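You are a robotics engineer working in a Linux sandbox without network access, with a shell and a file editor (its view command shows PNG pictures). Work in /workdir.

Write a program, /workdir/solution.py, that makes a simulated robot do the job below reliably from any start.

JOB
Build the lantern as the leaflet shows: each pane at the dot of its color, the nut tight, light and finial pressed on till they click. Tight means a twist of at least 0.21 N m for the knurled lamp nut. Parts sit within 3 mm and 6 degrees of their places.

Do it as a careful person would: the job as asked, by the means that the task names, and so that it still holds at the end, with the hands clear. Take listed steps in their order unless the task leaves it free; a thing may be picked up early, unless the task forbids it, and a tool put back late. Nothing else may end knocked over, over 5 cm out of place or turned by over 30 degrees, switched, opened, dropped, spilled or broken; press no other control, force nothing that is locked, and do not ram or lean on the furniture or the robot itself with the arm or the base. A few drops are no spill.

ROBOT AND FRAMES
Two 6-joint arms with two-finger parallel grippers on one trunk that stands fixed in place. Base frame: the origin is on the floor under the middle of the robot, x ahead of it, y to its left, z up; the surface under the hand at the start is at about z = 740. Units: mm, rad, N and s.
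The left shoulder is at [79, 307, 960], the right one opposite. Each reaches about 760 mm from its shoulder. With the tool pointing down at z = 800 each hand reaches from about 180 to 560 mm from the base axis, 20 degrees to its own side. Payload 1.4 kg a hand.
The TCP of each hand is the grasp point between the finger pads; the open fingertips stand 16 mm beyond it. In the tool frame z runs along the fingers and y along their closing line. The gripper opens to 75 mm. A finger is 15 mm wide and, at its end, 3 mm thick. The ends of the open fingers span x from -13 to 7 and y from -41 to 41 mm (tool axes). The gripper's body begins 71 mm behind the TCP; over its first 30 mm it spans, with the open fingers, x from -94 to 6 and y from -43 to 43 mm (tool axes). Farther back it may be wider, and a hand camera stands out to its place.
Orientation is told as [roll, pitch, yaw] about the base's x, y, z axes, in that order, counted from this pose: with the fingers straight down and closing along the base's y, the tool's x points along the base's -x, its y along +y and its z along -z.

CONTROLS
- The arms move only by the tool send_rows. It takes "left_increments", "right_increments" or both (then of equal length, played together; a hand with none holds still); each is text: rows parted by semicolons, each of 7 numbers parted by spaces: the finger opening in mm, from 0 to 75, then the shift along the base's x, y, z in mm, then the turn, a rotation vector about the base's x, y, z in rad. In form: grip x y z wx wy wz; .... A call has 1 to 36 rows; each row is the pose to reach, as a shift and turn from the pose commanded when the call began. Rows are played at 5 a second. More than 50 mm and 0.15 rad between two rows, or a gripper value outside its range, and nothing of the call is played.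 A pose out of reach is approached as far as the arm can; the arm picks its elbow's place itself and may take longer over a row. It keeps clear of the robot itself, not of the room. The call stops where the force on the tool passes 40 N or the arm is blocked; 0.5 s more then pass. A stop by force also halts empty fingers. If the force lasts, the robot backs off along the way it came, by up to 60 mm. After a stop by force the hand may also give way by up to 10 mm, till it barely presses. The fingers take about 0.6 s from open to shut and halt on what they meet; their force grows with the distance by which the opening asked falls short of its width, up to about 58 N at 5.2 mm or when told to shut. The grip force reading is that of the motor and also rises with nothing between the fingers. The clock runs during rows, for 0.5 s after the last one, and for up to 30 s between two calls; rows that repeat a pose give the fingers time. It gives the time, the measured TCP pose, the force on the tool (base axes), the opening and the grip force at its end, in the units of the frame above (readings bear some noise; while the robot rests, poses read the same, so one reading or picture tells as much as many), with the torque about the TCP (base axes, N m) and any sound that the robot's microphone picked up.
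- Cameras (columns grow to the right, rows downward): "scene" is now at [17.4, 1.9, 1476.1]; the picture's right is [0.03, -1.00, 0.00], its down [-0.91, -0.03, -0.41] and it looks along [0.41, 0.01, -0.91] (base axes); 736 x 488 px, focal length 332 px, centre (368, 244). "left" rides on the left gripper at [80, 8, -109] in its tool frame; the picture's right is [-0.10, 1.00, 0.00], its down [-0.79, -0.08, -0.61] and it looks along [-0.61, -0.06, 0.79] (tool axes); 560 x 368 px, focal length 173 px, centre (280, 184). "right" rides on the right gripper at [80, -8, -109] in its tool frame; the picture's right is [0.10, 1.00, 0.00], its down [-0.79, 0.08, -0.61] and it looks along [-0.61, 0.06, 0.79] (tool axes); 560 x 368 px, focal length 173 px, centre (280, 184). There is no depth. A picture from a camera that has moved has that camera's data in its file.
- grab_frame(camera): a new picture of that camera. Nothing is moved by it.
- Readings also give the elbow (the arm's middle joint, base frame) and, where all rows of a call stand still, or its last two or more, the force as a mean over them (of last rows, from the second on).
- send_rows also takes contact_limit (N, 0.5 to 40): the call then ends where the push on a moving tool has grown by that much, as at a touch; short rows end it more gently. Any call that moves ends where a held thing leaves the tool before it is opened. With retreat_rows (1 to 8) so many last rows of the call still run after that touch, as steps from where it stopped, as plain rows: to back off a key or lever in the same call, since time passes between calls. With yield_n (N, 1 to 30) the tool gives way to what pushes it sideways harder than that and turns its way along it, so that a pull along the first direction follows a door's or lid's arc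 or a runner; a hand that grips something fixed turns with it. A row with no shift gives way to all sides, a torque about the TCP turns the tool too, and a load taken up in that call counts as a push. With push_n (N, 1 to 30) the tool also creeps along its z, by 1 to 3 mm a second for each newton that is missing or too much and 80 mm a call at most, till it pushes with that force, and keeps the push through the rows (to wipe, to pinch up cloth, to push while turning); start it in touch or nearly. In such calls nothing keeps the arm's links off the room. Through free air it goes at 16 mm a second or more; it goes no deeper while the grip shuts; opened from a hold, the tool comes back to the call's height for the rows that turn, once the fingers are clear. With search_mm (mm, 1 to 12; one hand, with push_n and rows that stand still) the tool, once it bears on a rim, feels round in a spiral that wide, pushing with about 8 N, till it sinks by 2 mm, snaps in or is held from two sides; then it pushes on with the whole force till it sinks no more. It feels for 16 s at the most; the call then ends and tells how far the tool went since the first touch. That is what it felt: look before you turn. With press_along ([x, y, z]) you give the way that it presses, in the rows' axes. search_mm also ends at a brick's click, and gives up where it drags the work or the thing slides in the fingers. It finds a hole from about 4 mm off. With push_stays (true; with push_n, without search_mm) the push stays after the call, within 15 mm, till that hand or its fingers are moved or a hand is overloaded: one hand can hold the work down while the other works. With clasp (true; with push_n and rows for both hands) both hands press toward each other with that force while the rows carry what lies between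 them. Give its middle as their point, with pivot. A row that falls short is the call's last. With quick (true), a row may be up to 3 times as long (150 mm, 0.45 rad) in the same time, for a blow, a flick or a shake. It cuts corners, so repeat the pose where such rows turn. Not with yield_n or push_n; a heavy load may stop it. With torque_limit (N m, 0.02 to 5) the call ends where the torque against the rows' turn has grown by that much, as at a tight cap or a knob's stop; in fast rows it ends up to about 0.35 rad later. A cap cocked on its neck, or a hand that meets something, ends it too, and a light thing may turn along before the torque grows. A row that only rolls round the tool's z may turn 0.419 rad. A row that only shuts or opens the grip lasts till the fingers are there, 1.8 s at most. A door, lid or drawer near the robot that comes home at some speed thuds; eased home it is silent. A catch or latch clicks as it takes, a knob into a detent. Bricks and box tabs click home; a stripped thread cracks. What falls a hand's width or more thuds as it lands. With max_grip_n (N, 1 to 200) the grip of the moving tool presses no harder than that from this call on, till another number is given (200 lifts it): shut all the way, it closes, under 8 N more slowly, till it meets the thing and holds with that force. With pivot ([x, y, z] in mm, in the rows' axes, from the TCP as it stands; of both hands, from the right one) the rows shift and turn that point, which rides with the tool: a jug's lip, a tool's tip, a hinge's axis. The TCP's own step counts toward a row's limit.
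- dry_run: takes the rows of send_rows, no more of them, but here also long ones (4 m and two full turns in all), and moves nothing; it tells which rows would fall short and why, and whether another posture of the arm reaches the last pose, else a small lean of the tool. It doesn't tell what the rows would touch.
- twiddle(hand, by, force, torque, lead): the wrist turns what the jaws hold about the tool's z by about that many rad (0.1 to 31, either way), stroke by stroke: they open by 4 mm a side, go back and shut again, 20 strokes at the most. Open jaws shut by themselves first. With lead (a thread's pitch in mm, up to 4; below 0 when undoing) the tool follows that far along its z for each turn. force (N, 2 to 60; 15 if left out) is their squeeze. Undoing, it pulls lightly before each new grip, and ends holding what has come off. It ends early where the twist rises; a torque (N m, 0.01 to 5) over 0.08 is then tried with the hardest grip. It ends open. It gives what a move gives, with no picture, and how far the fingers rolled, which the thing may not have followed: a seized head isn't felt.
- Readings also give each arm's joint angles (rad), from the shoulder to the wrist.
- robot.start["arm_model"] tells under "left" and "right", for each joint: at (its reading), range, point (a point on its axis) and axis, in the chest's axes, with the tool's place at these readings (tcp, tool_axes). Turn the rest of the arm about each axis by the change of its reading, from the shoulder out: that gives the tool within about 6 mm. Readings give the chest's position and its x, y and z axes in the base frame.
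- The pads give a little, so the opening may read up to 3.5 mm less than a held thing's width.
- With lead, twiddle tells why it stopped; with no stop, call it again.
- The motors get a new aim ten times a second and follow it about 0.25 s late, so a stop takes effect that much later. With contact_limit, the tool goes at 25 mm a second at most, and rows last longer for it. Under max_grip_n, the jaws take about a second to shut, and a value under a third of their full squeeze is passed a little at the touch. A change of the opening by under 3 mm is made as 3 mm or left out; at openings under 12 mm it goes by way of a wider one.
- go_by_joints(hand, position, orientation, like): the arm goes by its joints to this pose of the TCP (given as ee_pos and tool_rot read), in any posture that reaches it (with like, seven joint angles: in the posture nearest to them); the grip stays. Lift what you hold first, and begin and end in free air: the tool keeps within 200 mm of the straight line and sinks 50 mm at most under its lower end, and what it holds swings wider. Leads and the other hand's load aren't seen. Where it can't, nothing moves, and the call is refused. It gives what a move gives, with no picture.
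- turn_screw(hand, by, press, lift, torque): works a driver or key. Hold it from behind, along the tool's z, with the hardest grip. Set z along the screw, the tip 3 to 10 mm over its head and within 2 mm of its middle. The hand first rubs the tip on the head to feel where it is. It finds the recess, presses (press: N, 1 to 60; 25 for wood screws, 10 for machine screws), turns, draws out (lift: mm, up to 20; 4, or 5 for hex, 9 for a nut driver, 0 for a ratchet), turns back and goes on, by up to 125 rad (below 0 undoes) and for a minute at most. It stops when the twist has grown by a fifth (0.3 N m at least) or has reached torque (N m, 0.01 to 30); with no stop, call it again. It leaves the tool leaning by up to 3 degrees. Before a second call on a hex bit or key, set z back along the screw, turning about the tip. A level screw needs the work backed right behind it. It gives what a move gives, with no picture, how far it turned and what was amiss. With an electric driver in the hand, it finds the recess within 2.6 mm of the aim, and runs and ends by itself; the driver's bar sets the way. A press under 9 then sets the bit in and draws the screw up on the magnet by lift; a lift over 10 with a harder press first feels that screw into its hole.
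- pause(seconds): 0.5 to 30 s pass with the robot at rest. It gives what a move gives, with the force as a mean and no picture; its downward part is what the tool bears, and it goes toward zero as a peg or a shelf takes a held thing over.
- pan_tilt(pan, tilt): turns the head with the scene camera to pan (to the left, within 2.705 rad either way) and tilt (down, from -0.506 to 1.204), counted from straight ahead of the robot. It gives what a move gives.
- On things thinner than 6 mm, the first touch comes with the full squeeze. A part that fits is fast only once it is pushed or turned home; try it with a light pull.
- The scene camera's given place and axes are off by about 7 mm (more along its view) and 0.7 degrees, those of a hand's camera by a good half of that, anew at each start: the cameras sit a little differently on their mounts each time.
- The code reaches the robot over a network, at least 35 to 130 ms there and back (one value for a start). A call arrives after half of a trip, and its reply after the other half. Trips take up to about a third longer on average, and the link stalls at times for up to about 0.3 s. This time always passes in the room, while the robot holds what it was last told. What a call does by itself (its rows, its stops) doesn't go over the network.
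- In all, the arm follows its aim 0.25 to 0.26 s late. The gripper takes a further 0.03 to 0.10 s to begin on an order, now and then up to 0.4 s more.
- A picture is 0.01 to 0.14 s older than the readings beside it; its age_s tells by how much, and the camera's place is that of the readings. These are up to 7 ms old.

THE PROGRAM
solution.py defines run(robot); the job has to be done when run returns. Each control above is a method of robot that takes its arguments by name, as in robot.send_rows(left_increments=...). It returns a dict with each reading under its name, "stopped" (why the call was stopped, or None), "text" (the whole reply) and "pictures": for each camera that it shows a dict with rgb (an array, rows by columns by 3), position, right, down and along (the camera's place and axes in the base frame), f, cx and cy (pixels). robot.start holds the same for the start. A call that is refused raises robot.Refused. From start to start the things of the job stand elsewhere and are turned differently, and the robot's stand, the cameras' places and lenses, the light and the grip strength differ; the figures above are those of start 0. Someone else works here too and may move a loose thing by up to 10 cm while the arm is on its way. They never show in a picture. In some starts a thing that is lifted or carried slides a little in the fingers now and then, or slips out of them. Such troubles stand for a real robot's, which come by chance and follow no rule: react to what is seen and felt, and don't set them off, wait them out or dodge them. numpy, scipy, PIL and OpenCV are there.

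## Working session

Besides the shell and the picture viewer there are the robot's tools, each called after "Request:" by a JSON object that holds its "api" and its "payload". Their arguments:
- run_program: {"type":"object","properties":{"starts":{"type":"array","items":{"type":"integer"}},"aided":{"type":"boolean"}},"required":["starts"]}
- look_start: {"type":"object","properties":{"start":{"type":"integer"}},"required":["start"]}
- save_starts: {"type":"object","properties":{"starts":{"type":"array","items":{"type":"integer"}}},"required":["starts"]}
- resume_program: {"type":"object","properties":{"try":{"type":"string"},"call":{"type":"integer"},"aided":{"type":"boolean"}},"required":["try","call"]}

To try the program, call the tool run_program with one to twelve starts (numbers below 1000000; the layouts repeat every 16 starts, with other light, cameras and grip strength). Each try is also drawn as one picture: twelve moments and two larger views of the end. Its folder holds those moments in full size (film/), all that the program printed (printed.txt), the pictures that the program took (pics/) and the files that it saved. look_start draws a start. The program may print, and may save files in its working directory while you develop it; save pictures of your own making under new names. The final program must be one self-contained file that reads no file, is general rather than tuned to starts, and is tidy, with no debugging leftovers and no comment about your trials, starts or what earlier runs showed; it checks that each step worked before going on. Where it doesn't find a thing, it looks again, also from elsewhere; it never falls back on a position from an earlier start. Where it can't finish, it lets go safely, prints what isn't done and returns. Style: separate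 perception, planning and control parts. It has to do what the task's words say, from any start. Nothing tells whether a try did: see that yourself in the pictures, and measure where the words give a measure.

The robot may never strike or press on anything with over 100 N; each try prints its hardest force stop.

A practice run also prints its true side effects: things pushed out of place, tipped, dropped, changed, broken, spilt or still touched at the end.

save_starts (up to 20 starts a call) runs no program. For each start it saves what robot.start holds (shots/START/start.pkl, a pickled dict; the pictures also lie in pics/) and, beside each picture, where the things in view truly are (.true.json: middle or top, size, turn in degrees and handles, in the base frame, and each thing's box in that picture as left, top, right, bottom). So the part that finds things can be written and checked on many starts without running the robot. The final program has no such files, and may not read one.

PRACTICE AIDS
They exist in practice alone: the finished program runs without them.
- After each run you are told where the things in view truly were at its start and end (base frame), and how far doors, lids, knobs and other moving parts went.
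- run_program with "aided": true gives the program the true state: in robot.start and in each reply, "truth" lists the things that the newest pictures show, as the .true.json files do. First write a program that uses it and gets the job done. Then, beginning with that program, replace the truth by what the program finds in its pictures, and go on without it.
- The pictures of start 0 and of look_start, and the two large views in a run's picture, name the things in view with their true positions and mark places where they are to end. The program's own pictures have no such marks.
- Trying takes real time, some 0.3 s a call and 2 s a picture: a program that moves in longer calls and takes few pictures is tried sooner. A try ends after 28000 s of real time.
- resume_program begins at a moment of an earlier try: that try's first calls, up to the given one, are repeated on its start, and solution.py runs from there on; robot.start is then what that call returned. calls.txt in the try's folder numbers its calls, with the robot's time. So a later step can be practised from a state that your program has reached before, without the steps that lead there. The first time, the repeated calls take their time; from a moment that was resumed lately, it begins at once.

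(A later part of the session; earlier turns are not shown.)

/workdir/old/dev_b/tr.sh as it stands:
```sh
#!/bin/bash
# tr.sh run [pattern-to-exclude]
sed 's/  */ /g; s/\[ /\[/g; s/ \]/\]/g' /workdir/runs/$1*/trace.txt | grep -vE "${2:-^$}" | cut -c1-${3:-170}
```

```bash
cd /workdir; head -c 29950 dev/p8_skills.py
```

```text
# =============================================================================
# Control, part 2: moving both arms, and looking about.
# =============================================================================

class Mover:
    """Takes the arms from one free pose to another."""

    SPEED = 235.0

    def __init__(self, link, world):
        self.link, self.world = link, world

    def try_go(self, goals, grips=None, landing=None):
        """Move one or both arms to their goals, at the same time where they can; tells whether there was a way."""
        grips = {arm: (grips or {}).get(arm, arm.grip) for arm in goals}
        gaps = {arm: arm.gap if arm.load else grips[arm] for arm in goals}
        routes = plan_routes(self.world, goals, gaps)
        if routes is None:
            return False
        rows = {arm: np.vstack([arm.still(2 * (arm.gap > gaps[arm] + 16)), arm.rows(legs, self.SPEED, arm is landing)])
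                for arm, legs in routes.items()}
        if len(rows) == 2:
            second = list(rows)[1]
            delay = least_delay(*(arm_balls(arm, rows[arm], gaps[arm], arm.carried) for arm in rows))
            rows[second] = np.vstack([second.still(delay), rows[second]])
        note('  go', [(arm.name, len(routes[arm]), len(rows[arm])) for arm in rows])
        for arm in rows:
            arm.drift = np.eye(4)
        self.link.play({arm: arm.track(rows[arm], grips[arm]) for arm in rows})
        return True

    def go(self, arm, tool, grip=None, work=None, spots=()):
        """Move an arm; tells whether the other one has gone to one of the spots meanwhile.

        work are the poses that the arm will need next: it lands, and the other arm makes room for them.
        """
        other, landing = self.world.other(arm), None if work is None else arm
        grips = {} if grip is None else {arm: grip}
        for spot in itertools.islice(spots, 3):
            if self.try_go({arm: tool} if np.allclose(spot, other.pose) else {other: spot, arm: tool}, grips, landing):
                return True
        needs = arm_balls(arm, arm.model.joints(np.array([tool] if work is None else work))[0], Hand.OPEN, arm.carried)
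        in_the_way = distances_between(needs, arm_balls(other, other.angles, other.gap, other.carried)).min() < 20
        if (in_the_way or not self.try_go({arm: tool}, grips, landing)) \
                and not self.try_go({other: rest_pose(other), arm: tool}, grips, landing):
            self.rest()
            if not self.try_go({arm: tool}, grips, landing):
                raise Trouble(f"there is no free way for the {arm.name} arm")
        return False

    def rest(self):
        """Take both arms out of the head camera's way."""
        away = [arm for arm in self.world.arms if length((arm.pose - rest_pose(arm))[:3, 3]) > 30]
        if away and not self.try_go({arm: rest_pose(arm) for arm in away}):
            raise Trouble("there is no free way to the rest poses")


class Scout:
    """Finds out where things are."""

    FOUND = {"pane rack": 0.2}
    SHOWS = 0.35

    def __init__(self, link, world, mover):
        self.link, self.world, self.mover = link, world, mover
        self.head_error = np.eye(4)
        self.views = []

    def survey(self):
        """Find the kit, and calibrate both arms on its base."""
        world = self.world
        for arm in world.arms:
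            fit = fit_mount(View(self.link.readings["pictures"][arm.name]), arm.side, arm.gap)
            arm.model.set_mount(fit.values, fit.covariance)
            note('mount', arm.name, fit.quality(), fit.values[:3])
        world.things.append(Thing("unseen", np.eye(4)))
        self.mover.rest()
        world.things.pop()
        groups = {kind: as_delivered(kind) for kind in LOOKS if kind not in ("post", "pane")}
        world.places += [thing.place for group in groups.values() for thing in group[1:]]
        base = groups["base"][0]
        self.find_base(base)
        world.things.append(Thing("leaflet", find_leaflet(self.views[0])))
        missing = [group for group in list(groups.values())[1:] if not self.identify(self.views[0], group, 1)]
        close = [view for arm in world.arms for view in self.calibrate(arm, base)]
        for group in missing:
            self.look_for(group, rests=1)
        self.match_panes(base, close[::3])
        return base

    def overview(self, pan=0.0):
        self.mover.rest()
        self.link.call("pan_tilt", pan=pan, tilt=1.15)
        view = self.link.picture("scene")
        view.pose = self.head_error @ view.pose
        return view

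    def find_base(self, base):
        """Find the base with the head camera, and by its size put that camera's height right."""
        for pan in (0.0, 0.5, -0.5):
            view = self.overview(pan)
            if self.identify(view, [base], 1):
                motion, _ = locate([view], [base], [], 2.0, spread=(4, 4, 15, 0.01, 0.01, 0.03))
                self.head_error = frame(-UP * ((motion @ base.pose)[2, 3] - base.pose[2, 3]))
                view.pose, base.pose = self.head_error @ view.pose, levelled(motion, base.pose) @ base.pose
                return self.keep(view)
        raise Trouble("the base is nowhere to be seen")

    def keep(self, view):
        self.views.append(view)
        seen = shows(view, SPOTS, self.world.standing())
        self.world.bare[seen] |= view.sample(view.colours.bare.astype(np.float32), view.project(SPOTS[seen])) > 0.5

    def calibrate(self, arm, base):
        """Look at the base in several postures, to learn where the arm truly is; gives the views."""
        views = []
        for _ in range(3):
            for tools in calibration_spots(arm, base):
                if len(tools) and self.world.room(arm, arm.model.joints(tools[0])[0], Hand.OPEN, others=World.NOBODY) > 20:
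                    self.mover.go(arm, tools[0])
                    view = arm.picture()
                    seen, quality = sight(view, base, self.world.standing(), (9 if len(views) < 2 else 4) * DEG)
                    miss = length((view.pose @ seen - base.pose)[:3, 3])
                    note('cal', arm.name, quality, difference(view.pose @ seen, base.pose))
                    if quality > 0.45 and miss < (70 if len(views) < 2 else 25):
                        arm.model.learn(view.angles, seen, base.pose)
                        view.pose = base.pose @ inverse(seen)
                        views.append(view)
            if len(views) >= 7:
                return views
            self.look_again(base)
        raise Trouble(f"the {arm.name} camera does not see the base well enough")

    def match_panes(self, base, views):
        """Note for each pane the dot of its colour."""
        world = self.world
        panes, dots = world.of_kind("pane"), dot_hues(views, base, world.standing())
        group, views = world.group(panes[0]), []
        for attempt in range(4):
            view = self.look_at(panes[2 + attempt].middle + UP * 50) if attempt else self.views[0]
            if view and set_right(view, group, world.standing())[1] > 0.25:
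                views.append(view)
                order, lead = match_hues(pane_hues(views, panes, world.standing()), dots)
                note('hues', pane_hues(views, panes, world.standing()) / DEG, dots / DEG, order, lead)
                if lead > 0.2:
                    break
        if not views:
            raise Trouble("the colours of the panes cannot be seen")
        for pane, dot in zip(panes, order):
            pane.dot = dot

    def look_at(self, point):
        """A close picture of a point by the nearer free hand, or None."""
        for arm in sorted(self.world.arms, key=lambda arm: length(point - arm.model.linkage.root)):
            for tool in itertools.islice(look_spots(self.world, arm, point), 0 if arm.load else 3):
                if self.mover.try_go({arm: tool}) or self.mover.try_go({self.world.other(arm): rest_pose(self.world.other(arm)), arm: tool}):
                    return arm.picture()
        return None

    def identify(self, view, group, rests=None):
        """Search one view for a group of things on the table, and note where it is; tells whether it was found."""
        world, thing = self.world, group[0]
        finds = weigh(search(view, group, world.standing(group), LOOKS[thing.kind][1][:rests]), thing)
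        note('search', thing.kind, [round(find.score, 2) for find in finds[:4]], finds[0].pose[:3, 3] if finds else '')
        if not finds or finds[0].score < self.FOUND.get(thing.kind, 0.3):
            return False
        move_all(group, finds[0].pose @ inverse(thing.pose))
        world.things += [member for member in group if member not in world.things]
        thing.place, thing.seated = None, False
        clear = view.focal < 250 and all(finds[0].score > find.score + 0.08 for find in finds[1:])
        thing.sure = clear or thing.kind not in ("finial", "post") or finds[0].score > 0.8
        return True

    def find_in_place(self, view, thing):
        """Check whether a part that got lost has dropped into a place near by."""
        world = self.world
        for place in world.places:
            if place.kind == thing.kind and world.is_free(place) and length((place.pose - thing.pose)[:2, 3]) < 30:
                landmarks, others = world.group(place.carrier), world.standing([thing])
                if set_right(view, landmarks, others)[1] > self.SHOWS:
                    lowest = np.clip((thing.pose - place.pose)[2, 3], NUT_SEAT - THREAD_START, 0)
                    pose, quality = fit_seated([view], Thing(thing.kind, place.pose), others,
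                                               place.hitches(lowest, place.entry + 2))
                    note('in place?', quality, (pose - place.pose)[:3, 3])
                    if quality > 0.45:
                        thing.pose, thing.place, thing.sure = pose, place, True
                        thing.seated = pose[2, 3] - place.pose[2, 3] < 2 and not HANDLING[thing.kind].clicks
                        return True
        return False

    def look_again(self, thing):
        """Find a part or a fixture that is not where it was believed to be."""
        thing.place, self.views = None, []
        self.look_for(self.world.group(thing), thing.middle)

    def look_for(self, group, near=None, rests=None):
        """Search the table for a group of things, first where it is likeliest."""
        world, thing = self.world, group[0]
        chance = np.ones(len(SPOTS)) if near is None else 0.003 + np.exp(-((SPOTS - near)[:, :2] ** 2).sum(axis=1) / 90 ** 2)
        chance *= world.clearance(SPOTS + UP * 5, group) > 5
        neighbours, taken = cdist(SPOTS, SPOTS) < 110, len(self.views)
        for index in range(taken + 14):
            if index >= taken:
                point = SPOTS[np.argmax((neighbours @ chance) * (chance > 0.1 * chance.max()) + chance)]
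                from_head = near is not None and index == (0 if thing.shape.radius > 70 else 2)
                view = self.overview() if from_head else self.look_at(point)
                chance[np.linalg.norm(SPOTS - point, axis=1) < 50] *= 1.0 if from_head else 0.1
                if view is None:
                    continue
                self.keep(view)
            view = self.views[min(index, len(self.views) - 1)]
            if near is not None and self.find_in_place(view, thing) or self.identify(view, group, rests):
                if thing.sure or near is None:
                    return
                chance = 0.003 + np.exp(-((SPOTS - thing.middle)[:, :2] ** 2).sum(axis=1) / 40 ** 2)
                continue
            things, points = world.standing(group), SPOTS + UP * 5
            from_afar = np.linalg.norm(points - view.pose[:3, 3], axis=1) > 330
            chance *= np.where(patches(view, thing.kind, things, points), np.where(from_afar, 30.0, 0.3),
                               np.where(shows(view, points, things), 0.02, 1.0))
        raise Trouble(f"the {thing.kind} is nowhere to be seen")


# =============================================================================
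# Control, part 3: fitting parts. While one hand works, the other one's camera watches from the side.
# =============================================================================

class Fitter:
    """Picks parts and sets them in their places."""

    SHOWS = 0.3
    ABOVE, BELOW = 3.5, 4.0
    TRIES = 8

    def __init__(self, link, world, mover):
        self.link, self.world, self.mover = link, world, mover
        self.watched = False

    @staticmethod
    def lose(thing):
        thing.sure, thing.hints = False, [hint for hint in thing.hints if hint.score < 0] + [Find(-0.2, thing.pose)]
        raise Trouble(f"the {thing.kind} is not where it was")

    def aim(self, arm, thing, radius):
        """Look at a thing from the hand above it, and put its pose and the arm's drift right."""
        view, things, group = arm.picture(), self.world.standing(), self.world.group(thing)
        view.pose = arm.drift @ view.pose
        round_one = len(group) == 1 and lean_of(thing.pose) < 0.3 and HANDLING[thing.kind].turns > 6
        turn = 0.0 if round_one else min(0.4 * radius / group[0].shape.radius, 0.25)
        dump('aim', self.world, arm, [view], thing=thing, radius=radius)
        spread = (3, 3, 2, 0.004, 0.004, 0.08)
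        motion, fit = locate([view], group, things, radius, turn, spread)
        note('aim', thing.kind, fit.quality(), fit.counts, difference(motion @ thing.pose, thing.pose))
        if radius > 10 and group[0].kind == "post rack":
            half_turn = turned_about(np.eye(4), group[0].middle, UP * math.pi)
            if locate([view], *moved(group, things, half_turn), radius, turn, spread)[1].quality() > fit.quality() + 0.08:
                move_all(group, half_turn)
                raise Trouble("the posts stand the other way round")
        if fit.quality() < (self.SHOWS if radius > 10 else 0.6 * self.SHOWS):
            if radius < 10 and fit.counts.sum() < 20:
                return
            self.lose(group[0])
        level = levelled(motion, group[0].pose)
        move_all(group, level)
        arm.drift, view.pose = level @ inverse(motion) @ arm.drift, level @ inverse(motion) @ view.pose
        if len(group) > 1:
            motion, fit = locate([view], [thing], things, 2.0, spread=(1, 1, 0.5, 0.015, 0.015, 0.03))
            note('  own', fit.quality(), fit.counts, difference(motion @ thing.pose, thing.pose))
            if fit.quality() > 0.7 * self.SHOWS:
                thing.pose = motion @ thing.pose
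            elif radius > 10 and fit.counts.sum() > 20:
                self.lose(thing)

    def take(self, move, lift):
        """Close the hand on a part, with room above to lift it by so much."""
        arm, thing, grip = move.arm, move.thing, move.grip
        self.mover.go(arm, shifted(move.tool, UP * HOVER), opening(grip), column(move.tool, lift, 50))
        self.watched = False
        grasp = inverse(thing.pose) @ move.tool
        self.aim(arm, thing, 14.0)
        arm.come_down(shifted(inverse(arm.drift) @ thing.pose @ grasp, UP * 9))
        self.aim(arm, thing, 4.0)
        arm.come_down(inverse(arm.drift) @ thing.pose @ grasp)
        miss = apply(inverse(arm.drift @ arm.pose) @ thing.pose @ grasp, Hand.PINCH) - Hand.PINCH
        if miss[2] > 4.5:
            note('short', miss, brief(arm))
            raise Trouble(f"the fingers do not get round the {thing.kind}")
        arm.send(arm.still(2), 0, max_grip_n=HANDLING[thing.kind].squeeze)
        note('shut', miss, brief(arm))
        if not max(1.2, grip.width - 5) < arm.gap < grip.width + 3:
            self.lose(thing)
        arm.load, arm.width, arm.in_tool = thing, arm.gap, shifted(inverse(grip.pose), miss * (1, 0, 1))
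        thing.place, thing.seated, thing.hints = None, False, []

    def carry(self, move):
        """Bring a part to its place, set it in and let go."""
        lift = lift_for(move.thing)
        self.take(move, lift)
        move.thing.presses = 0
        move.arm.rise(lift)
        self.put(move)

    def put(self, move):
        arm, place, other = move.arm, move.place, self.world.other(move.arm)
        tool = place.pose @ move.spin @ inverse(arm.in_tool)
        spots = watch_spots(self.world, arm, tool, place) if place.carrier else ()
        self.watched = self.mover.go(arm, shifted(tool, UP * (place.entry + 15)), None,
                                     column(tool, place.entry + 25, 50), spots)
        clicks = self.link.clicks
        if place.carrier:
            self.watched = self.watched or self.watch_from(other, spots)
            self.insert(move, spots)
            if HANDLING[place.kind].clicks or self.offset(move)[2] > 2.5:
                arm.press((6, 10, 14, 18) if HANDLING[place.kind].clicks else (8,), clicks)
        else:
            arm.lower(30)
        self.release(move, self.link.clicks > clicks)

    def press_home(self, move):
        """Take hold of a part that is in its place but not home, and press it down."""
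        clicks = self.link.clicks
        self.take(move, HOVER)
        move.thing.presses += 1
        move.arm.press((10, 15, 20, 25, 30) if HANDLING[move.thing.kind].clicks else (8, 14), clicks)
        self.release(move, self.link.clicks > clicks)

    def release(self, move, clicked=False):
        """Let go of the held part at its place, and see whether it sits there."""
        arm, thing, place = move.arm, move.thing, move.place
        thing.pose = place.pose @ move.spin
        thing.place, thing.sure = (place, True) if place.carrier else (None, False)
        arm.open(arm.gap + 16)
        arm.rise(HOVER)
        if place.carrier and HANDLING[thing.kind].clicks:
            note('clicked', clicked, clicked and self.seat_gap(arm, Thing(thing.kind, thing.pose), place))
            thing.seated = clicked or self.seat_gap(arm, thing, place) < 1.2 * thing.presses > 0
        elif place.carrier:
            thing.seated = self.seat_gap(arm, thing, place) < 2

    def withdraw(self, move):
        """Take the hand up, with its part unless that has slipped out, is safely in or is stuck."""
        arm = move.arm
        if arm.load and arm.holds:
            if self.is_in(move):
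                return self.release(move)
            if not arm.rise(np.clip(move.place.entry + 25 - self.offset(move)[2], HOVER, 200), contact_limit=22):
                return
        if arm.load:
            arm.load.pose, arm.load.sure = arm.load_pose, False
        if not arm.grip:
            arm.open(arm.gap + 16)
        arm.rise(HOVER)

    def watch_from(self, watcher, spots, away=0.0):
        """Take the watching hand to the next of the spots that lies so far away; tells whether it got to one."""
        spots = (spot for spot in spots if length((spot - watcher.pose)[:3, 3]) >= away)
        return any(self.mover.try_go({watcher: spot}) for spot in itertools.islice(spots, 6))

    def pictures(self, arm):
        views = [arm.picture()]
        if self.watched:
            views.append(self.world.other(arm).picture())
            views[1].blockers.append((Hand.shape(arm.side, round(arm.gap)), inverse(views[1].pose) @ views[0].tool, 2.0))
        return views

    def measure(self, move, slide=2.5):
        """See how the held part stands to its fixture, and put both and the arm's drift right."""
        arm, landmarks, views = move.arm, self.world.group(move.place.carrier), self.pictures(move.arm)
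        dump('measure', self.world, arm, views, landmarks=landmarks, slide=slide)
        for slide in (slide, 14.0):
            seen = fit_load(views, move.thing.kind, arm.in_tool, arm.model.mount(), landmarks, self.world.standing(), slide)
            note('  measure', seen.part, seen.marks, 'slid', difference(seen.slid @ landmarks[0].pose, landmarks[0].pose)[[0, 1, 5]],
                 'dG', difference(seen.in_tool, arm.in_tool), 'drift', difference(seen.tool, views[0].tool)[:3])
            if seen.marks < 0.8 * self.SHOWS:
                self.lose(landmarks[0])
            if seen.part > self.SHOWS:
                move_all(landmarks, levelled(seen.slid, landmarks[0].pose))
                arm.in_tool, arm.drift = seen.in_tool, seen.tool @ inverse(views[0].tool)
                return
        if not self.is_in(move):
            raise Trouble(f"the {move.thing.kind} has shifted in the hand")

    @staticmethod
    def offset(move):
        """How far the held part's tip is from where it is to end."""
        return apply(move.arm.load_pose, move.place.tip) - apply(move.place.pose, move.place.tip)

    def align(self, move, gate, bias):
        """Bring the held part just over a gate; tells whether it is seen to be in line with it."""
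        arm, above = move.arm, UP * (gate.height + self.ABOVE) + bias
        for slack in (1.0, 1.25, 1.5, 1.75, 2.5):
            goal, miss = shifted(move.place.pose @ move.spin, above), self.offset(move) - above
            turn = length(difference(goal, arm.load_pose)[3:])
            note('align', round(gate.height), miss, difference(arm.load_pose, goal)[3:] / DEG)
            if max(length(miss[:2]) / gate.tolerance, turn / DEG / max(1.0, gate.tolerance)) < slack \
                    and 1.5 - self.ABOVE < miss[2] < 15:
                return True
            arm.settle(inverse(arm.drift) @ goal @ inverse(arm.in_tool), apply(arm.in_tool, move.place.tip),
                       0.8 * gate.tolerance)
            self.measure(move)
        return False

    def sink(self, move, level):
        """Lower the held part to a level over its seat; tells whether it got there, or at least safely in."""
        move.arm.lower(self.offset(move)[2] - level)
        note('sank', round(level), self.offset(move), brief(move.arm))
        return self.offset(move)[2] < max(level + 2.2, move.place.safe)

    def pass_gate(self, move, gate, end):
        """Try the gate with a short step, then go on down to the level end; where the part is held up, feel about."""
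        arm = move.arm
        for level in (gate.height - self.BELOW, end):
            if not self.sink(move, level):
                if gate.feel:
                    arm.send(arm.still(3), search_mm=4, **arm.pushing(5))
                    note('felt', self.offset(move), brief(arm))
                if not ((gate.feel or level == end) and self.sink(move, level)):
                    return

    def is_in(self, move):
        offset = self.offset(move)
        return move.place.carrier and offset[2] < move.place.safe and length(offset[:2]) < 6

    def insert(self, move, spots):
        """Lower the held part from gate to gate till it is safely in.

        Where it is blocked the hand lifts it clear and lines it up anew.
        Later the watcher looks from elsewhere, and at last the aim is varied a little.
        """
        arm, place = move.arm, move.place
        gate, blocks = place.gates[0], 0
        self.measure(move, 6.0)
        while blocks < self.TRIES:
            below = next((other for other in place.gates if other.height < gate.height), None)
            end = below.height + self.ABOVE if below else -2.0
            if self.align(move, gate, heading(2.4 * blocks) * 0.8 * (blocks > 2)):
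                self.pass_gate(move, gate, end)
                if not self.is_in(move) or self.offset(move)[2] > 2.5:
                    self.measure(move)
            height = self.offset(move)[2]
            note('at', self.offset(move))
            if self.is_in(move):
                return
            if below and height < end + 3:
                gate = below
                continue
            blocks += 1
            gate = min((other for other in place.gates if other.height > height - 3), default=place.gates[0])
            note('blocked', blocks, gate)
            arm.rise(max(gate.height + PIN + 3 - height, 1.0), 50.0)
            if blocks == 2 and self.watch_from(self.world.other(arm), spots, 120.0):
                self.watched = True
                self.measure(move)
        raise Trouble(f"the {move.thing.kind} does not go in")

    def seat_gap(self, arm, thing, place):
        """How far above its seat a part is seen after it was let go."""
        things = [other for other in self.world.standing() if other.place is not place]
        landmarks = [other for other in self.world.group(place.carrier) if other in things]
        views = self.pictures(arm)
        dump('seat', self.world, arm, views, thing=thing, landmarks=landmarks)
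        views = [view for view in views if set_right(view, landmarks, things + [thing])[1] > 0.8 * self.SHOWS]
        if not views:
            self.lose(landmarks[0])
        pose, quality = fit_seated(views, thing, things, place.hitches(0, place.safe + 5))
        note('seat', thing.kind, len(views), quality, difference(pose, thing.pose))
        if quality < 0.7 * self.SHOWS:
            self.lose(thing)
        gap = pose[2, 3] - thing.pose[2, 3]
        if gap > 2:
            thing.pose = pose
        return gap


class Screwer:
    """Turns the nut down its thread stroke by stroke, and tightens it. Headings are those of the tool about the rod."""

    SNUG, TIGHT = 0.15, 0.3

    def __init__(self, world, mover, nut):
        self.world, self.mover, self.nut = world, mover, nut
        self.strokes = plan_strokes(world, nut)
        if self.strokes is None:
            raise Trouble("no hand can turn the nut")
        self.arm, self.start, self.heading = self.strokes.arm, self.strokes.high - 0.2, self.strokes.door
        self.bias = np.zeros(3)
        note('strokes', self.arm.name, np.array(self.strokes[2:]) / DEG)

    def tool_at(self, angle, lift=0.0):
        return inverse(self.arm.drift) @ upright(self.nut.pose[:3, 3] + UP * lift, angle) @ self.strokes.grip

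    def arc(self, first, last, step, lift=0.0):
        count = max(1, math.ceil(abs(last - first) / step))
        return np.array([self.tool_at(angle, lift) for angle in np.linspace(first, last, count + 1)[1:]])

    def swing(self, tools, bias=0.0):
        """Open the fingers and go quickly round the rod."""
        tools[:, :3, 3] += np.linspace(0, 2, len(tools)).clip(0, 1)[:, None] * bias
        rows = self.arm.model.joints(tools)[0]
        self.arm.send(np.vstack([self.arm.still(1), rows, rows[-1]]), SWING_GAP, quick=True)

    def look(self):
        """Put the arm's drift and the nut's height right."""
        arm, nut, things = self.arm, self.nut, self.world.standing()
        view, landmarks = arm.picture(), self.world.group(nut)
        view.pose = arm.drift @ view.pose
        dump('screw', self.world, arm, [view], landmarks=landmarks)
        motion, quality = set_right(view, landmarks, things)
        if quality < Fitter.SHOWS:
            Fitter.lose(landmarks[0])
        arm.drift = motion @ arm.drift
        nut.pose = shifted(nut.pose, UP * 0.5 * (fit_seated([view], nut, things, np.outer((-1, -0.5, 0, 0.5, 1), UP))[0] - nut.pose)[2, 3])
        note('  look', quality, 'nut', nut.pose[2, 3] - BASE_TOP, 'drift', difference(arm.drift @ arm.pose, arm.pose))

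    def wind_up(self):
        """Go a little past the start of the stroke and come forward to it, till the nut is seen between the pads."""
        high = self.strokes.high
        for attempt in range(4):
            learning = attempt == 0 and self.heading < self.start - 2
            self.swing(np.concatenate([self.arc(self.heading, high, 0.36, 3.0), [self.tool_at(high, 3.0)],
                                       self.arc(high, self.start, 0.07)]), self.bias * learning)
            self.heading = self.start
            self.look()
            miss = apply(self.tool_at(self.start), Hand.PINCH) - apply(self.arm.pose, Hand.PINCH)
            note('  swung', miss)
            self.bias += 0.8 * miss * learning
            if length(miss[:2]) < 2 and abs(miss[2]) < 1.3 or miss[2] < -6:
                break
        if length(miss) > 6:
            raise Trouble("the fingers do not get round the nut")

    def stroke(self, snug):
        """Grip the nut and turn it, pressing a little; tells whether the twist ended it."""
        arm, tool = self.arm, self.arm.pose
        before = arm.reading("ft_torque")
        rows = arm.model.joints(self.arc(self.start, self.strokes.low, 0.06 if snug else 0.14))[0][:32]
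        stopped = arm.send(np.vstack([arm.still(1), rows]), 0, max_grip_n=58, **arm.pushing(8 if snug else 3),
                           torque_limit=self.TIGHT if snug else self.SNUG)
        self.heading += wrap(difference(arm.pose, tool)[5] + 2) - 2
        note('stroke', snug, stopped, (self.start - self.heading) / DEG, before, brief(arm))
        if arm.gap < HANDLING["nut"].width - 5:
            Fitter.lose(self.nut)
        return stopped

    def screw_home(self):
        arm, nut, door = self.arm, self.nut, self.strokes.door
        arm.drift = np.eye(4)
        sweep = self.arc(self.strokes.low - 0.1, self.strokes.high, 0.4)
        self.mover.go(arm, self.tool_at(door, HOVER), SWING_GAP, np.concatenate([sweep, [self.tool_at(door, HOVER)]]))
        self.look()
        arm.come_down(self.tool_at(door, 3.0))
        seat, snug, tight, run = BASE_TOP + NUT_SEAT, False, False, 0.0
        while not tight and run < THREAD_START - NUT_SEAT + 4 * PITCH:
            self.wind_up()
            stopped = self.stroke(snug)
            advance = PITCH * (self.start - self.heading) / (2 * math.pi)
            run += max(advance, 0.2)
            nut.pose[2, 3] = max(seat, nut.pose[2, 3] - advance)
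            tight = snug and stopped and nut.pose[2, 3] < seat + 1.5
            snug = stopped or (snug and nut.pose[2, 3] < seat + 0.5)
        self.swing(self.arc(self.heading, door, 0.36, 3.0))
        arm.rise(HOVER)
        if not tight:
            raise Trouble("the nut does not come tight")
```

```bash
cd /workdir; cat dev/tr.sh; cat dev/x1.py; cat dev/devrun.py; cat dev/build.py; ls; ls runs 2>/dev/null | tail -15
```

```text
#!/bin/bash
# tr.sh run [pattern-to-exclude] [width]
f=$(ls -d /workdir/runs/$1/trace.txt /workdir/mruns/$1/trace.txt 2>/dev/null)
[ -z "$f" ] && f=$(ls -d /workdir/runs/$1*/trace.txt /workdir/mruns/$1*/trace.txt 2>/dev/null)
sed 's/  */ /g; s/\[ /\[/g; s/ \]/\]/g' $f | grep -vE "${2:-^$}" | cut -c1-${3:-170}
"""dev harness: logging, dumps, checkpoints"""
import io,traceback
_R=[None]
def note(*a):
    if _R[0]: _R[0].note(*[np.round(x,2) if isinstance(x,(np.ndarray,float)) else x for x in a])
def begin(robot,n=0):
    _R[0]=rec.Recorder(robot,n); return _R[0]
def brief(arm,r=None):
    r=r or arm.link.readings; h=arm.name
    return 'F %s T %s gap %.1f/%.0f %s'%(np.round(r.get(h+'_mean force',r[h+'_wrist_force']),1),np.round(r[h+'_ft_torque'],2),arm.gap,r[h+'_grip_force'],extra(r))
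def extra(r):
    return ' | '.join(l for l in r['text'].split('\n') if not l.startswith(('left_','right_','clock','chest','head','left joints','right joints')))
class _P(pickle.Pickler):
    def persistent_id(s,o):
        if isinstance(o,Link): return ('link',)
        if isinstance(o,Shape):
            for k,v in SHAPES.items():
                if v is o: return ('shape',k)
        if isinstance(o,View): return ('view',)
class _U(pickle.Unpickler):
    link=None
    def persistent_load(s,p): return s.link if p[0]=='link' else SHAPES[p[1]] if p[0]=='shape' else None
    def find_class(s,m,n): return globals()[n] if m in('lib','__main__','solution',__name__) else super().find_class(m,n)
def _dumps(o):
    b=io.BytesIO()
    try: _P(b).dump(o)
    except Exception as e: note('PICKLE',e)
    return b.getvalue()
def _loads(b,link=None): u=_U(io.BytesIO(b)); u.link=link; return u.load()
def dump(tag,W,arm,views,**kw):
    if _R[0] and _R[0].robot.__class__.__name__!='Mock':
        d=dict(tag=tag,n=_R[0].n,things=W.standing(),kind=arm.load and arm.load.kind,in_tool=arm.in_tool,side=arm.side,gaps=(arm.gap,W.other(arm).gap),
               mounts=(arm.model.mount(),W.other(arm).model.mount()),poses=[v.pose for v in views],tools=[v.tool for v in views],**kw)
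        with open('dumps.pkl','ab') as f: pickle.dump(_dumps(d),f)
def checkpoint(job,why=''):
    if _R[0]:
        rd={k:v for k,v in job.link.readings.items() if k!='pictures'}
        with open('cks.pkl','ab') as f: pickle.dump((_R[0].n,_dumps(job),rd,why),f)
        if _R[0].robot.__class__.__name__!='Mock': note('checkpoint')
def loads(path):
    f=open(path,'rb')
    while True:
        try: yield pickle.load(f)
        except EOFError: return
def rundir(run): return sorted(glob.glob(f'/workdir/runs/{run}') or glob.glob(f'/workdir/runs/{run}*')+glob.glob(f'/workdir/mruns/{run}*'))[0]
def restore(robot,run,n=None):
    C=list(loads(rundir(run)+'/cks.pkl')); c=[c for c in C if c[0]==n or c[3]==n][0]
    if robot is None: robot=type('R',(),dict(start=c[2]))
    job=_loads(c[1],Link(robot)); job.scout.views=[]; return job
def run(robot):
    robot=begin(robot); job=Job(robot); job.PATIENCE=4
    try:
        job.prepare(); steps=job.steps; failed=0
        for places in steps:
            job.steps=[places]
            try: job.build()
            except Exception:
                note(traceback.format_exc()); failed+=1
                if failed>1: break
                job.draw_back()
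        job.steps=steps
    except Exception: note(traceback.format_exc())
    job.finish(); note('END',job.link.readings.get('clock'))
"""build.py dev|final: one self-contained solution.py"""
import sys,glob,ast,re
src=''.join(open(f).read() for f in sorted(glob.glob('/workdir/dev/p[0-9]*.py')))
if sys.argv[1]=='final':
    lines=src.split('\n'); kill=set()
    for n in ast.walk(ast.parse(src)):
        if isinstance(n,ast.Expr) and isinstance(n.value,ast.Call) and getattr(n.value.func,'id','') in('note','dump','checkpoint'): kill|=set(range(n.lineno-1,n.end_lineno))
    src=open('/workdir/dev/head.txt').read()+'\n'.join(l for i,l in enumerate(lines) if i not in kill)
else:
    src="import os\nos.environ['OMP_NUM_THREADS']=os.environ['OPENBLAS_NUM_THREADS']='1'\nimport pickle,glob,time,sys,types\n_m=sys.modules['lib']=types.ModuleType('lib'); __name__='lib'\n"+src+open('/workdir/dev/rec.py').read()+open('/workdir/dev/x1.py').read().replace('rec.Recorder','Recorder')+open('/workdir/dev/'+(sys.argv[2] if len(sys.argv)>2 else 'devrun.py')).read()+'_m.__dict__.update(globals())\nfor _c in list(globals().values()):\n    if isinstance(_c,type) and issubclass(_c,tuple): _c.__module__="lib"\n'
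compile(src,'solution.py','exec'); open('/workdir/solution.py','w').write(src); print(len(src.split('\n')),'lines')
dev
mruns
old
pics
runs
shots
solution.py
start0
tmp
034_start34
035_start34
036_start34
037_start43
037_start44
037_start45
037_start46
037_start47
037_start48
037_start49
037_start50
037_start51
037_start52
037_start53
037_start54
```

```bash
cd /workdir; dev/tr.sh 037_start47 'settle|  go|fit|align|cal |search|hues|mount' 190 | tail -n 120 | head -c 16000
```

```text
[484] go [('right', 2, 23)]
[487] measure 0.63 0.62 slid [0.86 -0.38 0.] dG [1.36 0.24 -2.74 0. 0.02 -0.] drift [-0.6 -0.39 1.43]
[490] measure 0.57 0.64 slid [0.14 -0. -0.] dG [0.38 0.1 -0.42 0. 0.02 -0.] drift [-0.58 -0.38 1.21]
[491] sank 30 [-0.42 -0.04 29.73] F [6.4 4.9 2.] T [-0.02 0.07 -0.04] gap 26.5/58 
[492] sank 9 [-0.37 0.24 12.1] F [1. 1.7 1.5] T [0.02 0.14 -0.05] gap 26.5/58 
[493] felt [-2.72 2.07 -1.77] F [-1.9 -0.3 7.1] T [0.11 -0.02 -0.09] gap 25.8/58 the right tool went since the first touch: [-0.3, -0.5, -2.5]
[493] sank 9 [-2.72 2.07 -1.77] F [-1.9 -0.3 7.1] T [0.11 -0.02 -0.09] gap 25.8/58 the right tool went since the first touch: [-0.3, -0.5, -2.5]
[493] at [-2.72 2.07 -1.77]
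[497] seat nut 2 0.69 [-0.47 -0.61 2.17 0.01 -0. -0.]
[497] checkpoint
[497] MOVE press_home nut right 3.6 tilt 15.0 from [407.99 -45.36 899.67] to [408.45 -44.75 897.5] clock 875.1
[497] go [('right', 1, 12)]
[499] aim nut 0.62 [477] [-0.07 -0.29 -1.54 0. 0. 0.01]
[499] own 0.65 [85] [-0.07 0.12 -0.04 0. -0. 0.]
[501] aim nut 0.58 [484] [-0.19 0.13 -0.39 -0. 0. -0.]
[501] own 0.57 [85] [0.15 -0.14 -0.06 0. 0. 0.]
[503] shut [1.29 0.22 1.27] F [-3. -2. 1.9] T [0.15 0. -0.08] gap 26.2/59 
[504] press 8 -1.01 F [-1.1 -0.4 9.] T [0.03 0.03 -0.14] gap 26.2/57 
[505] press 14 -0.94 F [-1.7 -1.3 14.] T [0.02 0.13 -0.12] gap 26.2/58 
[508] seat nut 1 0.62 [-0.06 0.09 -0.18 0. -0. 0.]
[508] checkpoint
[508] strokes right [-65. 140. 35.]
[508] go [('left', 1, 17), ('right', 1, 9)]
[510] look 0.59 nut 135.55 drift [-1.73 -0.22 1.57 0. -0.01 0.]
[513] look 0.57 nut 135.45 drift [0.06 -1.26 0.69 0. -0. -0.]
[513] swung [-3.81 2.75 4.55]
[515] look 0.56 nut 135.32 drift [1.13 -2.5 1.66 0. -0. -0.01]
[515] swung [-0.81 1.89 -2.69]
[517] look 0.57 nut 135.29 drift [0.76 -2.48 0.57 0. -0. -0.]
[517] swung [0.24 -0.68 1.77]
[519] look 0.58 nut 135.29 drift [0.44 -3.14 0.69 0. -0. -0.]
[519] swung [1.52 0.25 0.22]
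[520] stroke False False 191.64 [-0.04, 0.01, 0.08] F [-5.6 -4.8 4.8] T [-0.08 0.19 0.14] gap 24.8/58 
[522] look 0.59 nut 134.82 drift [0.28 -1.95 0.65 0. -0. -0.]
[522] swung [0.96 -3.22 6.64]
[524] look 0.58 nut 134.83 drift [-0.23 -1.35 0.9 0. -0. -0.]
[524] swung [-0.17 0.55 -0.05]
[525] stroke False False 193.1 [-0.09, -0.04, 0.03] F [-6.7 -7.2 3.3] T [0.05 -0.11 0.09] gap 25.8/58 
[527] look 0.56 nut 134.24 drift [-0.23 -1.43 0.85 0. -0. -0.]
[527] swung [-0.72 2.24 1.68]
[529] look 0.58 nut 134.25 drift [-0.16 -1.11 0.76 0. -0. -0.]
[529] swung [-0.16 0.4 -0.47]
[530] stroke False False 191.46 [-0.12, 0.0, 0.06] F [-4.7 -5.4 4.5] T [-0.17 0.23 0.1] gap 26.9/58 
[532] look 0.57 nut 133.7 drift [-0.14 -1.51 0.66 0. -0. -0.]
[532] swung [-0.44 1.98 -0.17]
[534] look 0.55 nut 133.71 drift [0.3 -1.82 0.84 0. -0. -0.]
[534] swung [-0.54 -0.25 0.03]
[535] stroke False False 191.51 [-0.06, 0.0, 0.08] F [-6.5 -4.8 3.5] T [0.03 0.11 0.1] gap 24.8/58 
[537] look 0.58 nut 133.11 drift [0.01 -1.45 0.68 0. -0. -0.]
[537] swung [1.83 -1.69 -0.12]
[539] look 0.57 nut 133.15 drift [-0.31 -1.29 0.59 0. -0. -0.]
[539] swung [0.29 0.14 0.41]
[540] stroke False False 192.28 [-0.07, 0.01, 0.09] F [-6.5 -6.7 5.1] T [-0.05 0.09 0.09] gap 24.8/58 
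[542] look 0.56 nut 132.54 drift [-0.45 -1.52 1.2 0. -0. -0.]
[542] swung [-1.15 -0.34 -0.47]
[543] stroke False False 190.75 [-0.08, -0.01, 0.05] F [-5.2 -6.1 5.1] T [0.09 0.09 0.12] gap 24.8/58 
[545] look 0.56 nut 132.0 drift [-0.18 -1.37 0.58 0. -0. -0.]
[545] swung [-0.3 -0.07 1.48]
[547] look 0.57 nut 132.01 drift [-0.35 -1.48 0.77 0. -0. -0.]
[547] swung [-0.47 0.51 0.19]
[548] stroke False False 192.11 [-0.1, 0.01, 0.05] F [-5.7 -5.6 4.8] T [-0.11 0.08 0.08] gap 24.8/58 
[550] look 0.57 nut 131.49 drift [-0.35 -1.6 0.72 0. -0. -0.]
[550] swung [-0.17 0.23 -2.44]
[552] look 0.57 nut 131.51 drift [0.22 -1.51 0.79 0. -0. -0.]
[552] swung [0.47 -0.01 1.86]
[554] look 0.56 nut 131.52 drift [0.14 -1.31 0.49 0. -0. -0.]
[554] swung [0.22 0.01 -0.63]
[555] stroke False False 191.67 [-0.09, -0.02, 0.06] F [-5.6 -5.1 4.7] T [-0.06 0.04 0.09] gap 26.2/56 
[557] look 0.56 nut 131.03 drift [0.08 -1.43 0.7 0. -0. -0.]
[557] swung [1.55 0.63 1.]
[558] stroke False False 191.0 [-0.11, -0.02, 0.03] F [-5.9 -6.7 3.] T [-0.16 0.14 0.1] gap 26.9/57 
[560] look 0.58 nut 130.44 drift [-0.03 -1.38 0.76 0. -0. -0.]
[560] swung [-1.44 0.86 0.57]
[561] stroke False False 191.54 [-0.12, 0.02, 0.06] F [-6.7 -5.8 3.2] T [-0.08 0.12 0.11] gap 25.2/58 
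[563] look 0.57 nut 129.9 drift [-0.04 -1.52 0.65 0. -0. -0.]
[563] swung [1.1 0.34 0.09]
[564] stroke False False 191.37 [-0.11, 0.02, 0.08] F [-5.4 -5.5 4.3] T [-0.1 0.15 0.06] gap 24.8/58 
[566] look 0.58 nut 129.38 drift [0.18 -1.39 0.49 0. -0. -0.]
[566] swung [-0.04 -1.67 0.28]
[569] look 0.57 nut 129.03 drift [0.16 -1.41 0.51 0. -0. -0.]
[569] swung [0.59 2.09 -3.11]
[571] look 0.56 nut 129.05 drift [0.01 -1.6 0.4 0. -0. -0.]
[571] swung [-0.33 -0.69 -1.1]
[574] checkpoint
[574] MOVE carry bead left 1.95 tilt 40.0 from [226.13 -71.54 740.] to [407.32 -45.13 903.] clock 1079.0
[574] go [('right', 2, 14), ('left', 2, 31)]
[576] aim bead 0.71 [116] [-3.85 -4.93 -0.34 0. 0. -0.]
[578] aim bead 0.68 [117] [-0.13 1.12 0.56 0. 0. -0.]
[580] shut [0.61 0.57 0.41] F [-0. 1.4 3.1] T [0.14 -0.05 -0.04] gap 22.4/58 
[581] go [('right', 1, 17), ('left', 3, 20)]
[584] measure 0.61 0.61 slid [0.16 0.51 0.] dG [0.11 -0.17 -2.21 -0. -0. 0.] drift [0.1 0.98 2.2]
[590] measure 0.6 0.58 slid [-0.09 0.24 0.] dG [0.21 -0.08 -0.31 -0. -0. 0.] drift [0.14 1.06 1.91]
[591] sank 24 [-0.29 -0.14 25.46] F [-0.7 0.9 2.2] T [0.11 0.04 -0.04] gap 22.4/58 
[592] sank -2 [0.05 -1.47 0.54] F [0.8 0.7 9.4] T [0.24 0.03 0.04] gap 22.4/58 
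[592] at [0.05 -1.47 0.54]
[596] seat bead 2 0.65 [0.18 -0.86 1.48 0.01 -0.01 -0.]
[596] checkpoint
[596] go [('right', 1, 15)]
[598] MOVE carry finial right 3.41 tilt 50.0 from [368.84 -306.26 748.] to [407.39 -44.39 921.] clock 1121.9
[598] go [('right', 2, 28)]
[600] aim finial 0.71 [54] [1.28 3.23 -0.35 0. 0. 0.18]
[602] aim finial 0.64 [44] [4.04 -0.67 -0.27 0. 0. 0.]
[604] shut [-0.77 0.3 1.29] F [-3.9 1. 7.3] T [-0.01 0.06 -0.06] gap 16.3/58 
[605] go [('left', 1, 6), ('right', 3, 29)]
[608] measure 0.55 0.36 slid [0.05 0.81 0.] dG [1. 0.33 -3.8 -0. -0. -0.01] drift [0.3 -0.27 1.54]
[612] measure 0.5 0.37 slid [0.07 -0.06 -0.] dG [-0.56 0.49 -0.36 -0.01 -0.01 -0.01] drift [0.27 -0.69 1.55]
[620] measure 0.51 0.39 slid [0.22 0.27 0.] dG [0.68 0.13 1.39 -0. 0. -0.] drift [0.14 -0.1 1.33]
[625] measure 0.48 0.4 slid [0.12 -0.19 -0.] dG [0.27 0.14 0.19 -0. 0. -0.] drift [0.35 -0.28 1.42]
[626] sank 6 [0.04 0.43 8.18] F [-1.3 0. 2.2] T [0.04 0.13 -0.05] gap 16.3/58 
[627] sank -2 [-0.6 1.45 1.89] F [-0.1 -0.6 6.3] T [-0.12 0.09 -0.07] gap 16.3/58 
[627] at [-0.6 1.45 1.89]
[628] press 6 -0.68 F [-1.6 -1.5 6.7] T [-0.13 0.03 0.] gap 16.3/58 
[629] press 10 -1.66 F [-1.2 -3.4 9.5] T [-0.16 0.14 0.02] gap 16.3/58 
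[630] press 14 -1.42 F [-1.3 -6. 12.8] T [-0.12 0.11 -0.01] gap 16.0/57 
[631] heard: snap
[631] press 18 -2.23 F [-1.1 -8.6 15.7] T [-0.11 0.15 -0.03] gap 16.0/58 heard: snap
[635] seat finial 2 0.66 [-0.01 0.07 1.05 -0. -0. -0.]
[635] clicked True 1.05
[635] go [('left', 1, 14), ('right', 2, 18)]
[636] END 1190.0
```

```bash
cd /workdir; dev/tr.sh 037_start47 'settle|  go|   fit|cal |search|hues|mount' 200 | grep -nE "MOVE|seat|TROUBLE|stroke|press|in place" | tail -n 62 | cut -c1-200; cat runs/037_start47/printed.txt | head -30; ls runs/037_start47
```

```text
140:[174] seat post 2 0.6 [-0.17 -0.13 -0.28 0.01 -0. 0.03]
142:[174] MOVE carry post left 0.39 tilt 35.0 from [464.44 197.27 763.3] to [348.72 -10.1 764.] clock 305.1
159:[193] seat post 2 0.61 [-0.03 -0.34 -0.15 -0. -0. 0.01]
161:[193] MOVE carry post left 0.65 tilt 35.0 from [514.69 245.37 763.3] to [347.9 -76.61 764.] clock 334.2
181:[220] seat post 2 0.61 [-0.1 -0.22 -0.19 0. 0. 0.01]
183:[220] MOVE carry post left 0.29 tilt 35.0 from [514.31 197.12 763.3] to [406.96 24.25 764.] clock 380.4
200:[239] seat post 2 0.63 [-0.14 0.05 0.32 -0. -0. 0.01]
202:[239] MOVE carry pane right 2.39 tilt 50.0 from [489.16 -376.66 746.] to [437.02 7.14 764.] clock 412.6
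228:[272] seat pane 2 0.5 [-0. -0. -0.54 -0. -0. 0.01]
230:[272] MOVE carry pane right 1.46 tilt 30.0 from [486.09 -205.71 746.] to [467.7 -44.49 764.] clock 471.5
248:[294] press 8 -4.9 F [1.2 0.3 9.2] T [-0.46 0.23 -0.02] gap 3.1/58 
249:[295] press 8 -0.0 F [0.3 -0.1 10.] T [-0.38 0.21 -0.01] gap 3.1/58 
250:[299] seat pane 2 0.52 [0.21 -0.01 -0.05 0. 0.01 -0.01]
252:[299] MOVE carry pane right 0.83 tilt 25.0 from [485.9 -239.94 746.] to [378.32 -94.57 764.] clock 518.1
269:[318] seat pane 2 0.64 [0.13 0.23 0.58 0. -0. -0.]
271:[318] MOVE carry pane right 0.74 tilt 25.0 from [488.3 -343.54 746.] to [348.89 -44.69 764.] clock 552.7
289:[340] seat pane 2 0.57 [0.15 -0. 0.18 0.01 0.01 -0.01]
291:[340] MOVE carry pane right 0.62 tilt 25.0 from [488.37 -272.13 746.] to [378.14 7.52 764.] clock 592.9
308:[362] seat pane 2 0.63 [0.1 -0.18 0.46 0.01 -0. -0.01]
310:[362] MOVE carry pane right 0.56 tilt 25.0 from [489.29 -307.78 746.] to [437.6 -94.75 764.] clock 636.1
327:[386] seat pane 2 0.54 [0.04 -0.07 0.14 0. 0. -0.02]
329:[386] MOVE carry roof left 0.35 tilt 30.0 from [308.3 182.96 740.] to [408. -44.53 860.] clock 681.2
359:[417] seat roof 2 0.61 [-0.13 -0.26 2.09 -0. -0.01 -0.01]
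361:[417] MOVE press_home roof right 1.28 tilt 10.0 from [407.68 -44.57 862.09] to [407.81 -44.31 860.] clock 727.0
368:[424] press 8 -0.4 F [3.4 3.2 10.4] T [-0.24 0.26 0.02] gap 44.5/58 
369:[425] press 14 -0.89 F [3.5 2.9 14.6] T [-0.22 0.16 0.03] gap 44.5/58 
370:[428] seat roof 1 0.65 [0.33 0.09 -0.82 0. 0.01 0.]
372:[428] MOVE carry cap right 1.21 tilt 15.0 from [253.8 -334.59 740.] to [407.8 -45.11 882.] clock 747.5
399:[456] seat cap 2 0.63 [-0.16 -0.19 2.07 0. -0. -0.]
401:[456] MOVE press_home cap right 2.64 tilt 15.0 from [407.6 -44.43 884.07] to [407.76 -44.24 882.] clock 787.6
408:[462] TROUBLE the cap is not where it was
411:[466] in place? 0.65 [0.08 -0.07 2.11]
413:[466] MOVE press_home cap right 2.4 tilt 15.0 from [407.53 -44.38 884.11] to [407.44 -44.31 882.] clock 806.6
420:[473] press 8 -0.51 F [1.8 1.9 9.1] T [-0.13 0.16 -0.05] gap 37.7/58 
421:[474] press 14 -1.42 F [-2.6 -1.1 13.2] T [-0.02 0.12 -0.04] gap 37.7/58 
422:[477] seat cap 1 0.56 [0.26 -0.21 -0.39 0. 0. -0.]
424:[477] MOVE carry nut right 1.1 tilt 20.0 from [317.78 -211.17 740.] to [407.45 -44.37 897.5] clock 825.6
441:[497] seat nut 2 0.69 [-0.47 -0.61 2.17 0.01 -0. -0.]
443:[497] MOVE press_home nut right 3.6 tilt 15.0 from [407.99 -45.36 899.67] to [408.45 -44.75 897.5] clock 875.1
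450:[504] press 8 -1.01 F [-1.1 -0.4 9.] T [0.03 0.03 -0.14] gap 26.2/57 
451:[505] press 14 -0.94 F [-1.7 -1.3 14.] T [0.02 0.13 -0.12] gap 26.2/58 
452:[508] seat nut 1 0.62 [-0.06 0.09 -0.18 0. -0. 0.]
454:[508] strokes right [-65. 140. 35.]
465:[520] stroke False False 191.64 [-0.04, 0.01, 0.08] F [-5.6 -4.8 4.8] T [-0.08 0.19 0.14] gap 24.8/58 
470:[525] stroke False False 193.1 [-0.09, -0.04, 0.03] F [-6.7 -7.2 3.3] T [0.05 -0.11 0.09] gap 25.8/58 
475:[530] stroke False False 191.46 [-0.12, 0.0, 0.06] F [-4.7 -5.4 4.5] T [-0.17 0.23 0.1] gap 26.9/58 
480:[535] stroke False False 191.51 [-0.06, 0.0, 0.08] F [-6.5 -4.8 3.5] T [0.03 0.11 0.1] gap 24.8/58 
485:[540] stroke False False 192.28 [-0.07, 0.01, 0.09] F [-6.5 -6.7 5.1] T [-0.05 0.09 0.09] gap 24.8/58 
488:[543] stroke False False 190.75 [-0.08, -0.01, 0.05] F [-5.2 -6.1 5.1] T [0.09 0.09 0.12] gap 24.8/58 
493:[548] stroke False False 192.11 [-0.1, 0.01, 0.05] F [-5.7 -5.6 4.8] T [-0.11 0.08 0.08] gap 24.8/58 
500:[555] stroke False False 191.67 [-0.09, -0.02, 0.06] F [-5.6 -5.1 4.7] T [-0.06 0.04 0.09] gap 26.2/56 
503:[558] stroke False False 191.0 [-0.11, -0.02, 0.03] F [-5.9 -6.7 3.] T [-0.16 0.14 0.1] gap 26.9/57 
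506:[561] stroke False False 191.54 [-0.12, 0.02, 0.06] F [-6.7 -5.8 3.2] T [-0.08 0.12 0.11] gap 25.2/58 
509:[564] stroke False False 191.37 [-0.11, 0.02, 0.08] F [-5.4 -5.5 4.3] T [-0.1 0.15 0.06] gap 24.8/58 
517:[574] MOVE carry bead left 1.95 tilt 40.0 from [226.13 -71.54 740.] to [407.32 -45.13 903.] clock 1079.0
532:[596] seat bead 2 0.65 [0.18 -0.86 1.48 0.01 -0.01 -0.]
535:[598] MOVE carry finial right 3.41 tilt 50.0 from [368.84 -306.26 748.] to [407.39 -44.39 921.] clock 1121.9
556:[628] press 6 -0.68 F [-1.6 -1.5 6.7] T [-0.13 0.03 0.] gap 16.3/58 
557:[629] press 10 -1.66 F [-1.2 -3.4 9.5] T [-0.16 0.14 0.02] gap 16.3/58 
558:[630] press 14 -1.42 F [-1.3 -6. 12.8] T [-0.12 0.11 -0.01] gap 16.0/57 
560:[631] press 18 -2.23 F [-1.1 -8.6 15.7] T [-0.11 0.15 -0.03] gap 16.0/58 heard: snap
561:[635] seat finial 2 0.66 [-0.01 0.07 1.05 -0. -0. -0.]
done: light
done: tube
done: post
done: pane
done: roof
trouble: the cap is not where it was
done: cap
done: nut
done: bead
done: finial
the lantern is built
calls.txt
cks.pkl
dumps.pkl
film
film.png
log.pkl
pics
printed.txt
solution.py
trace.txt
```

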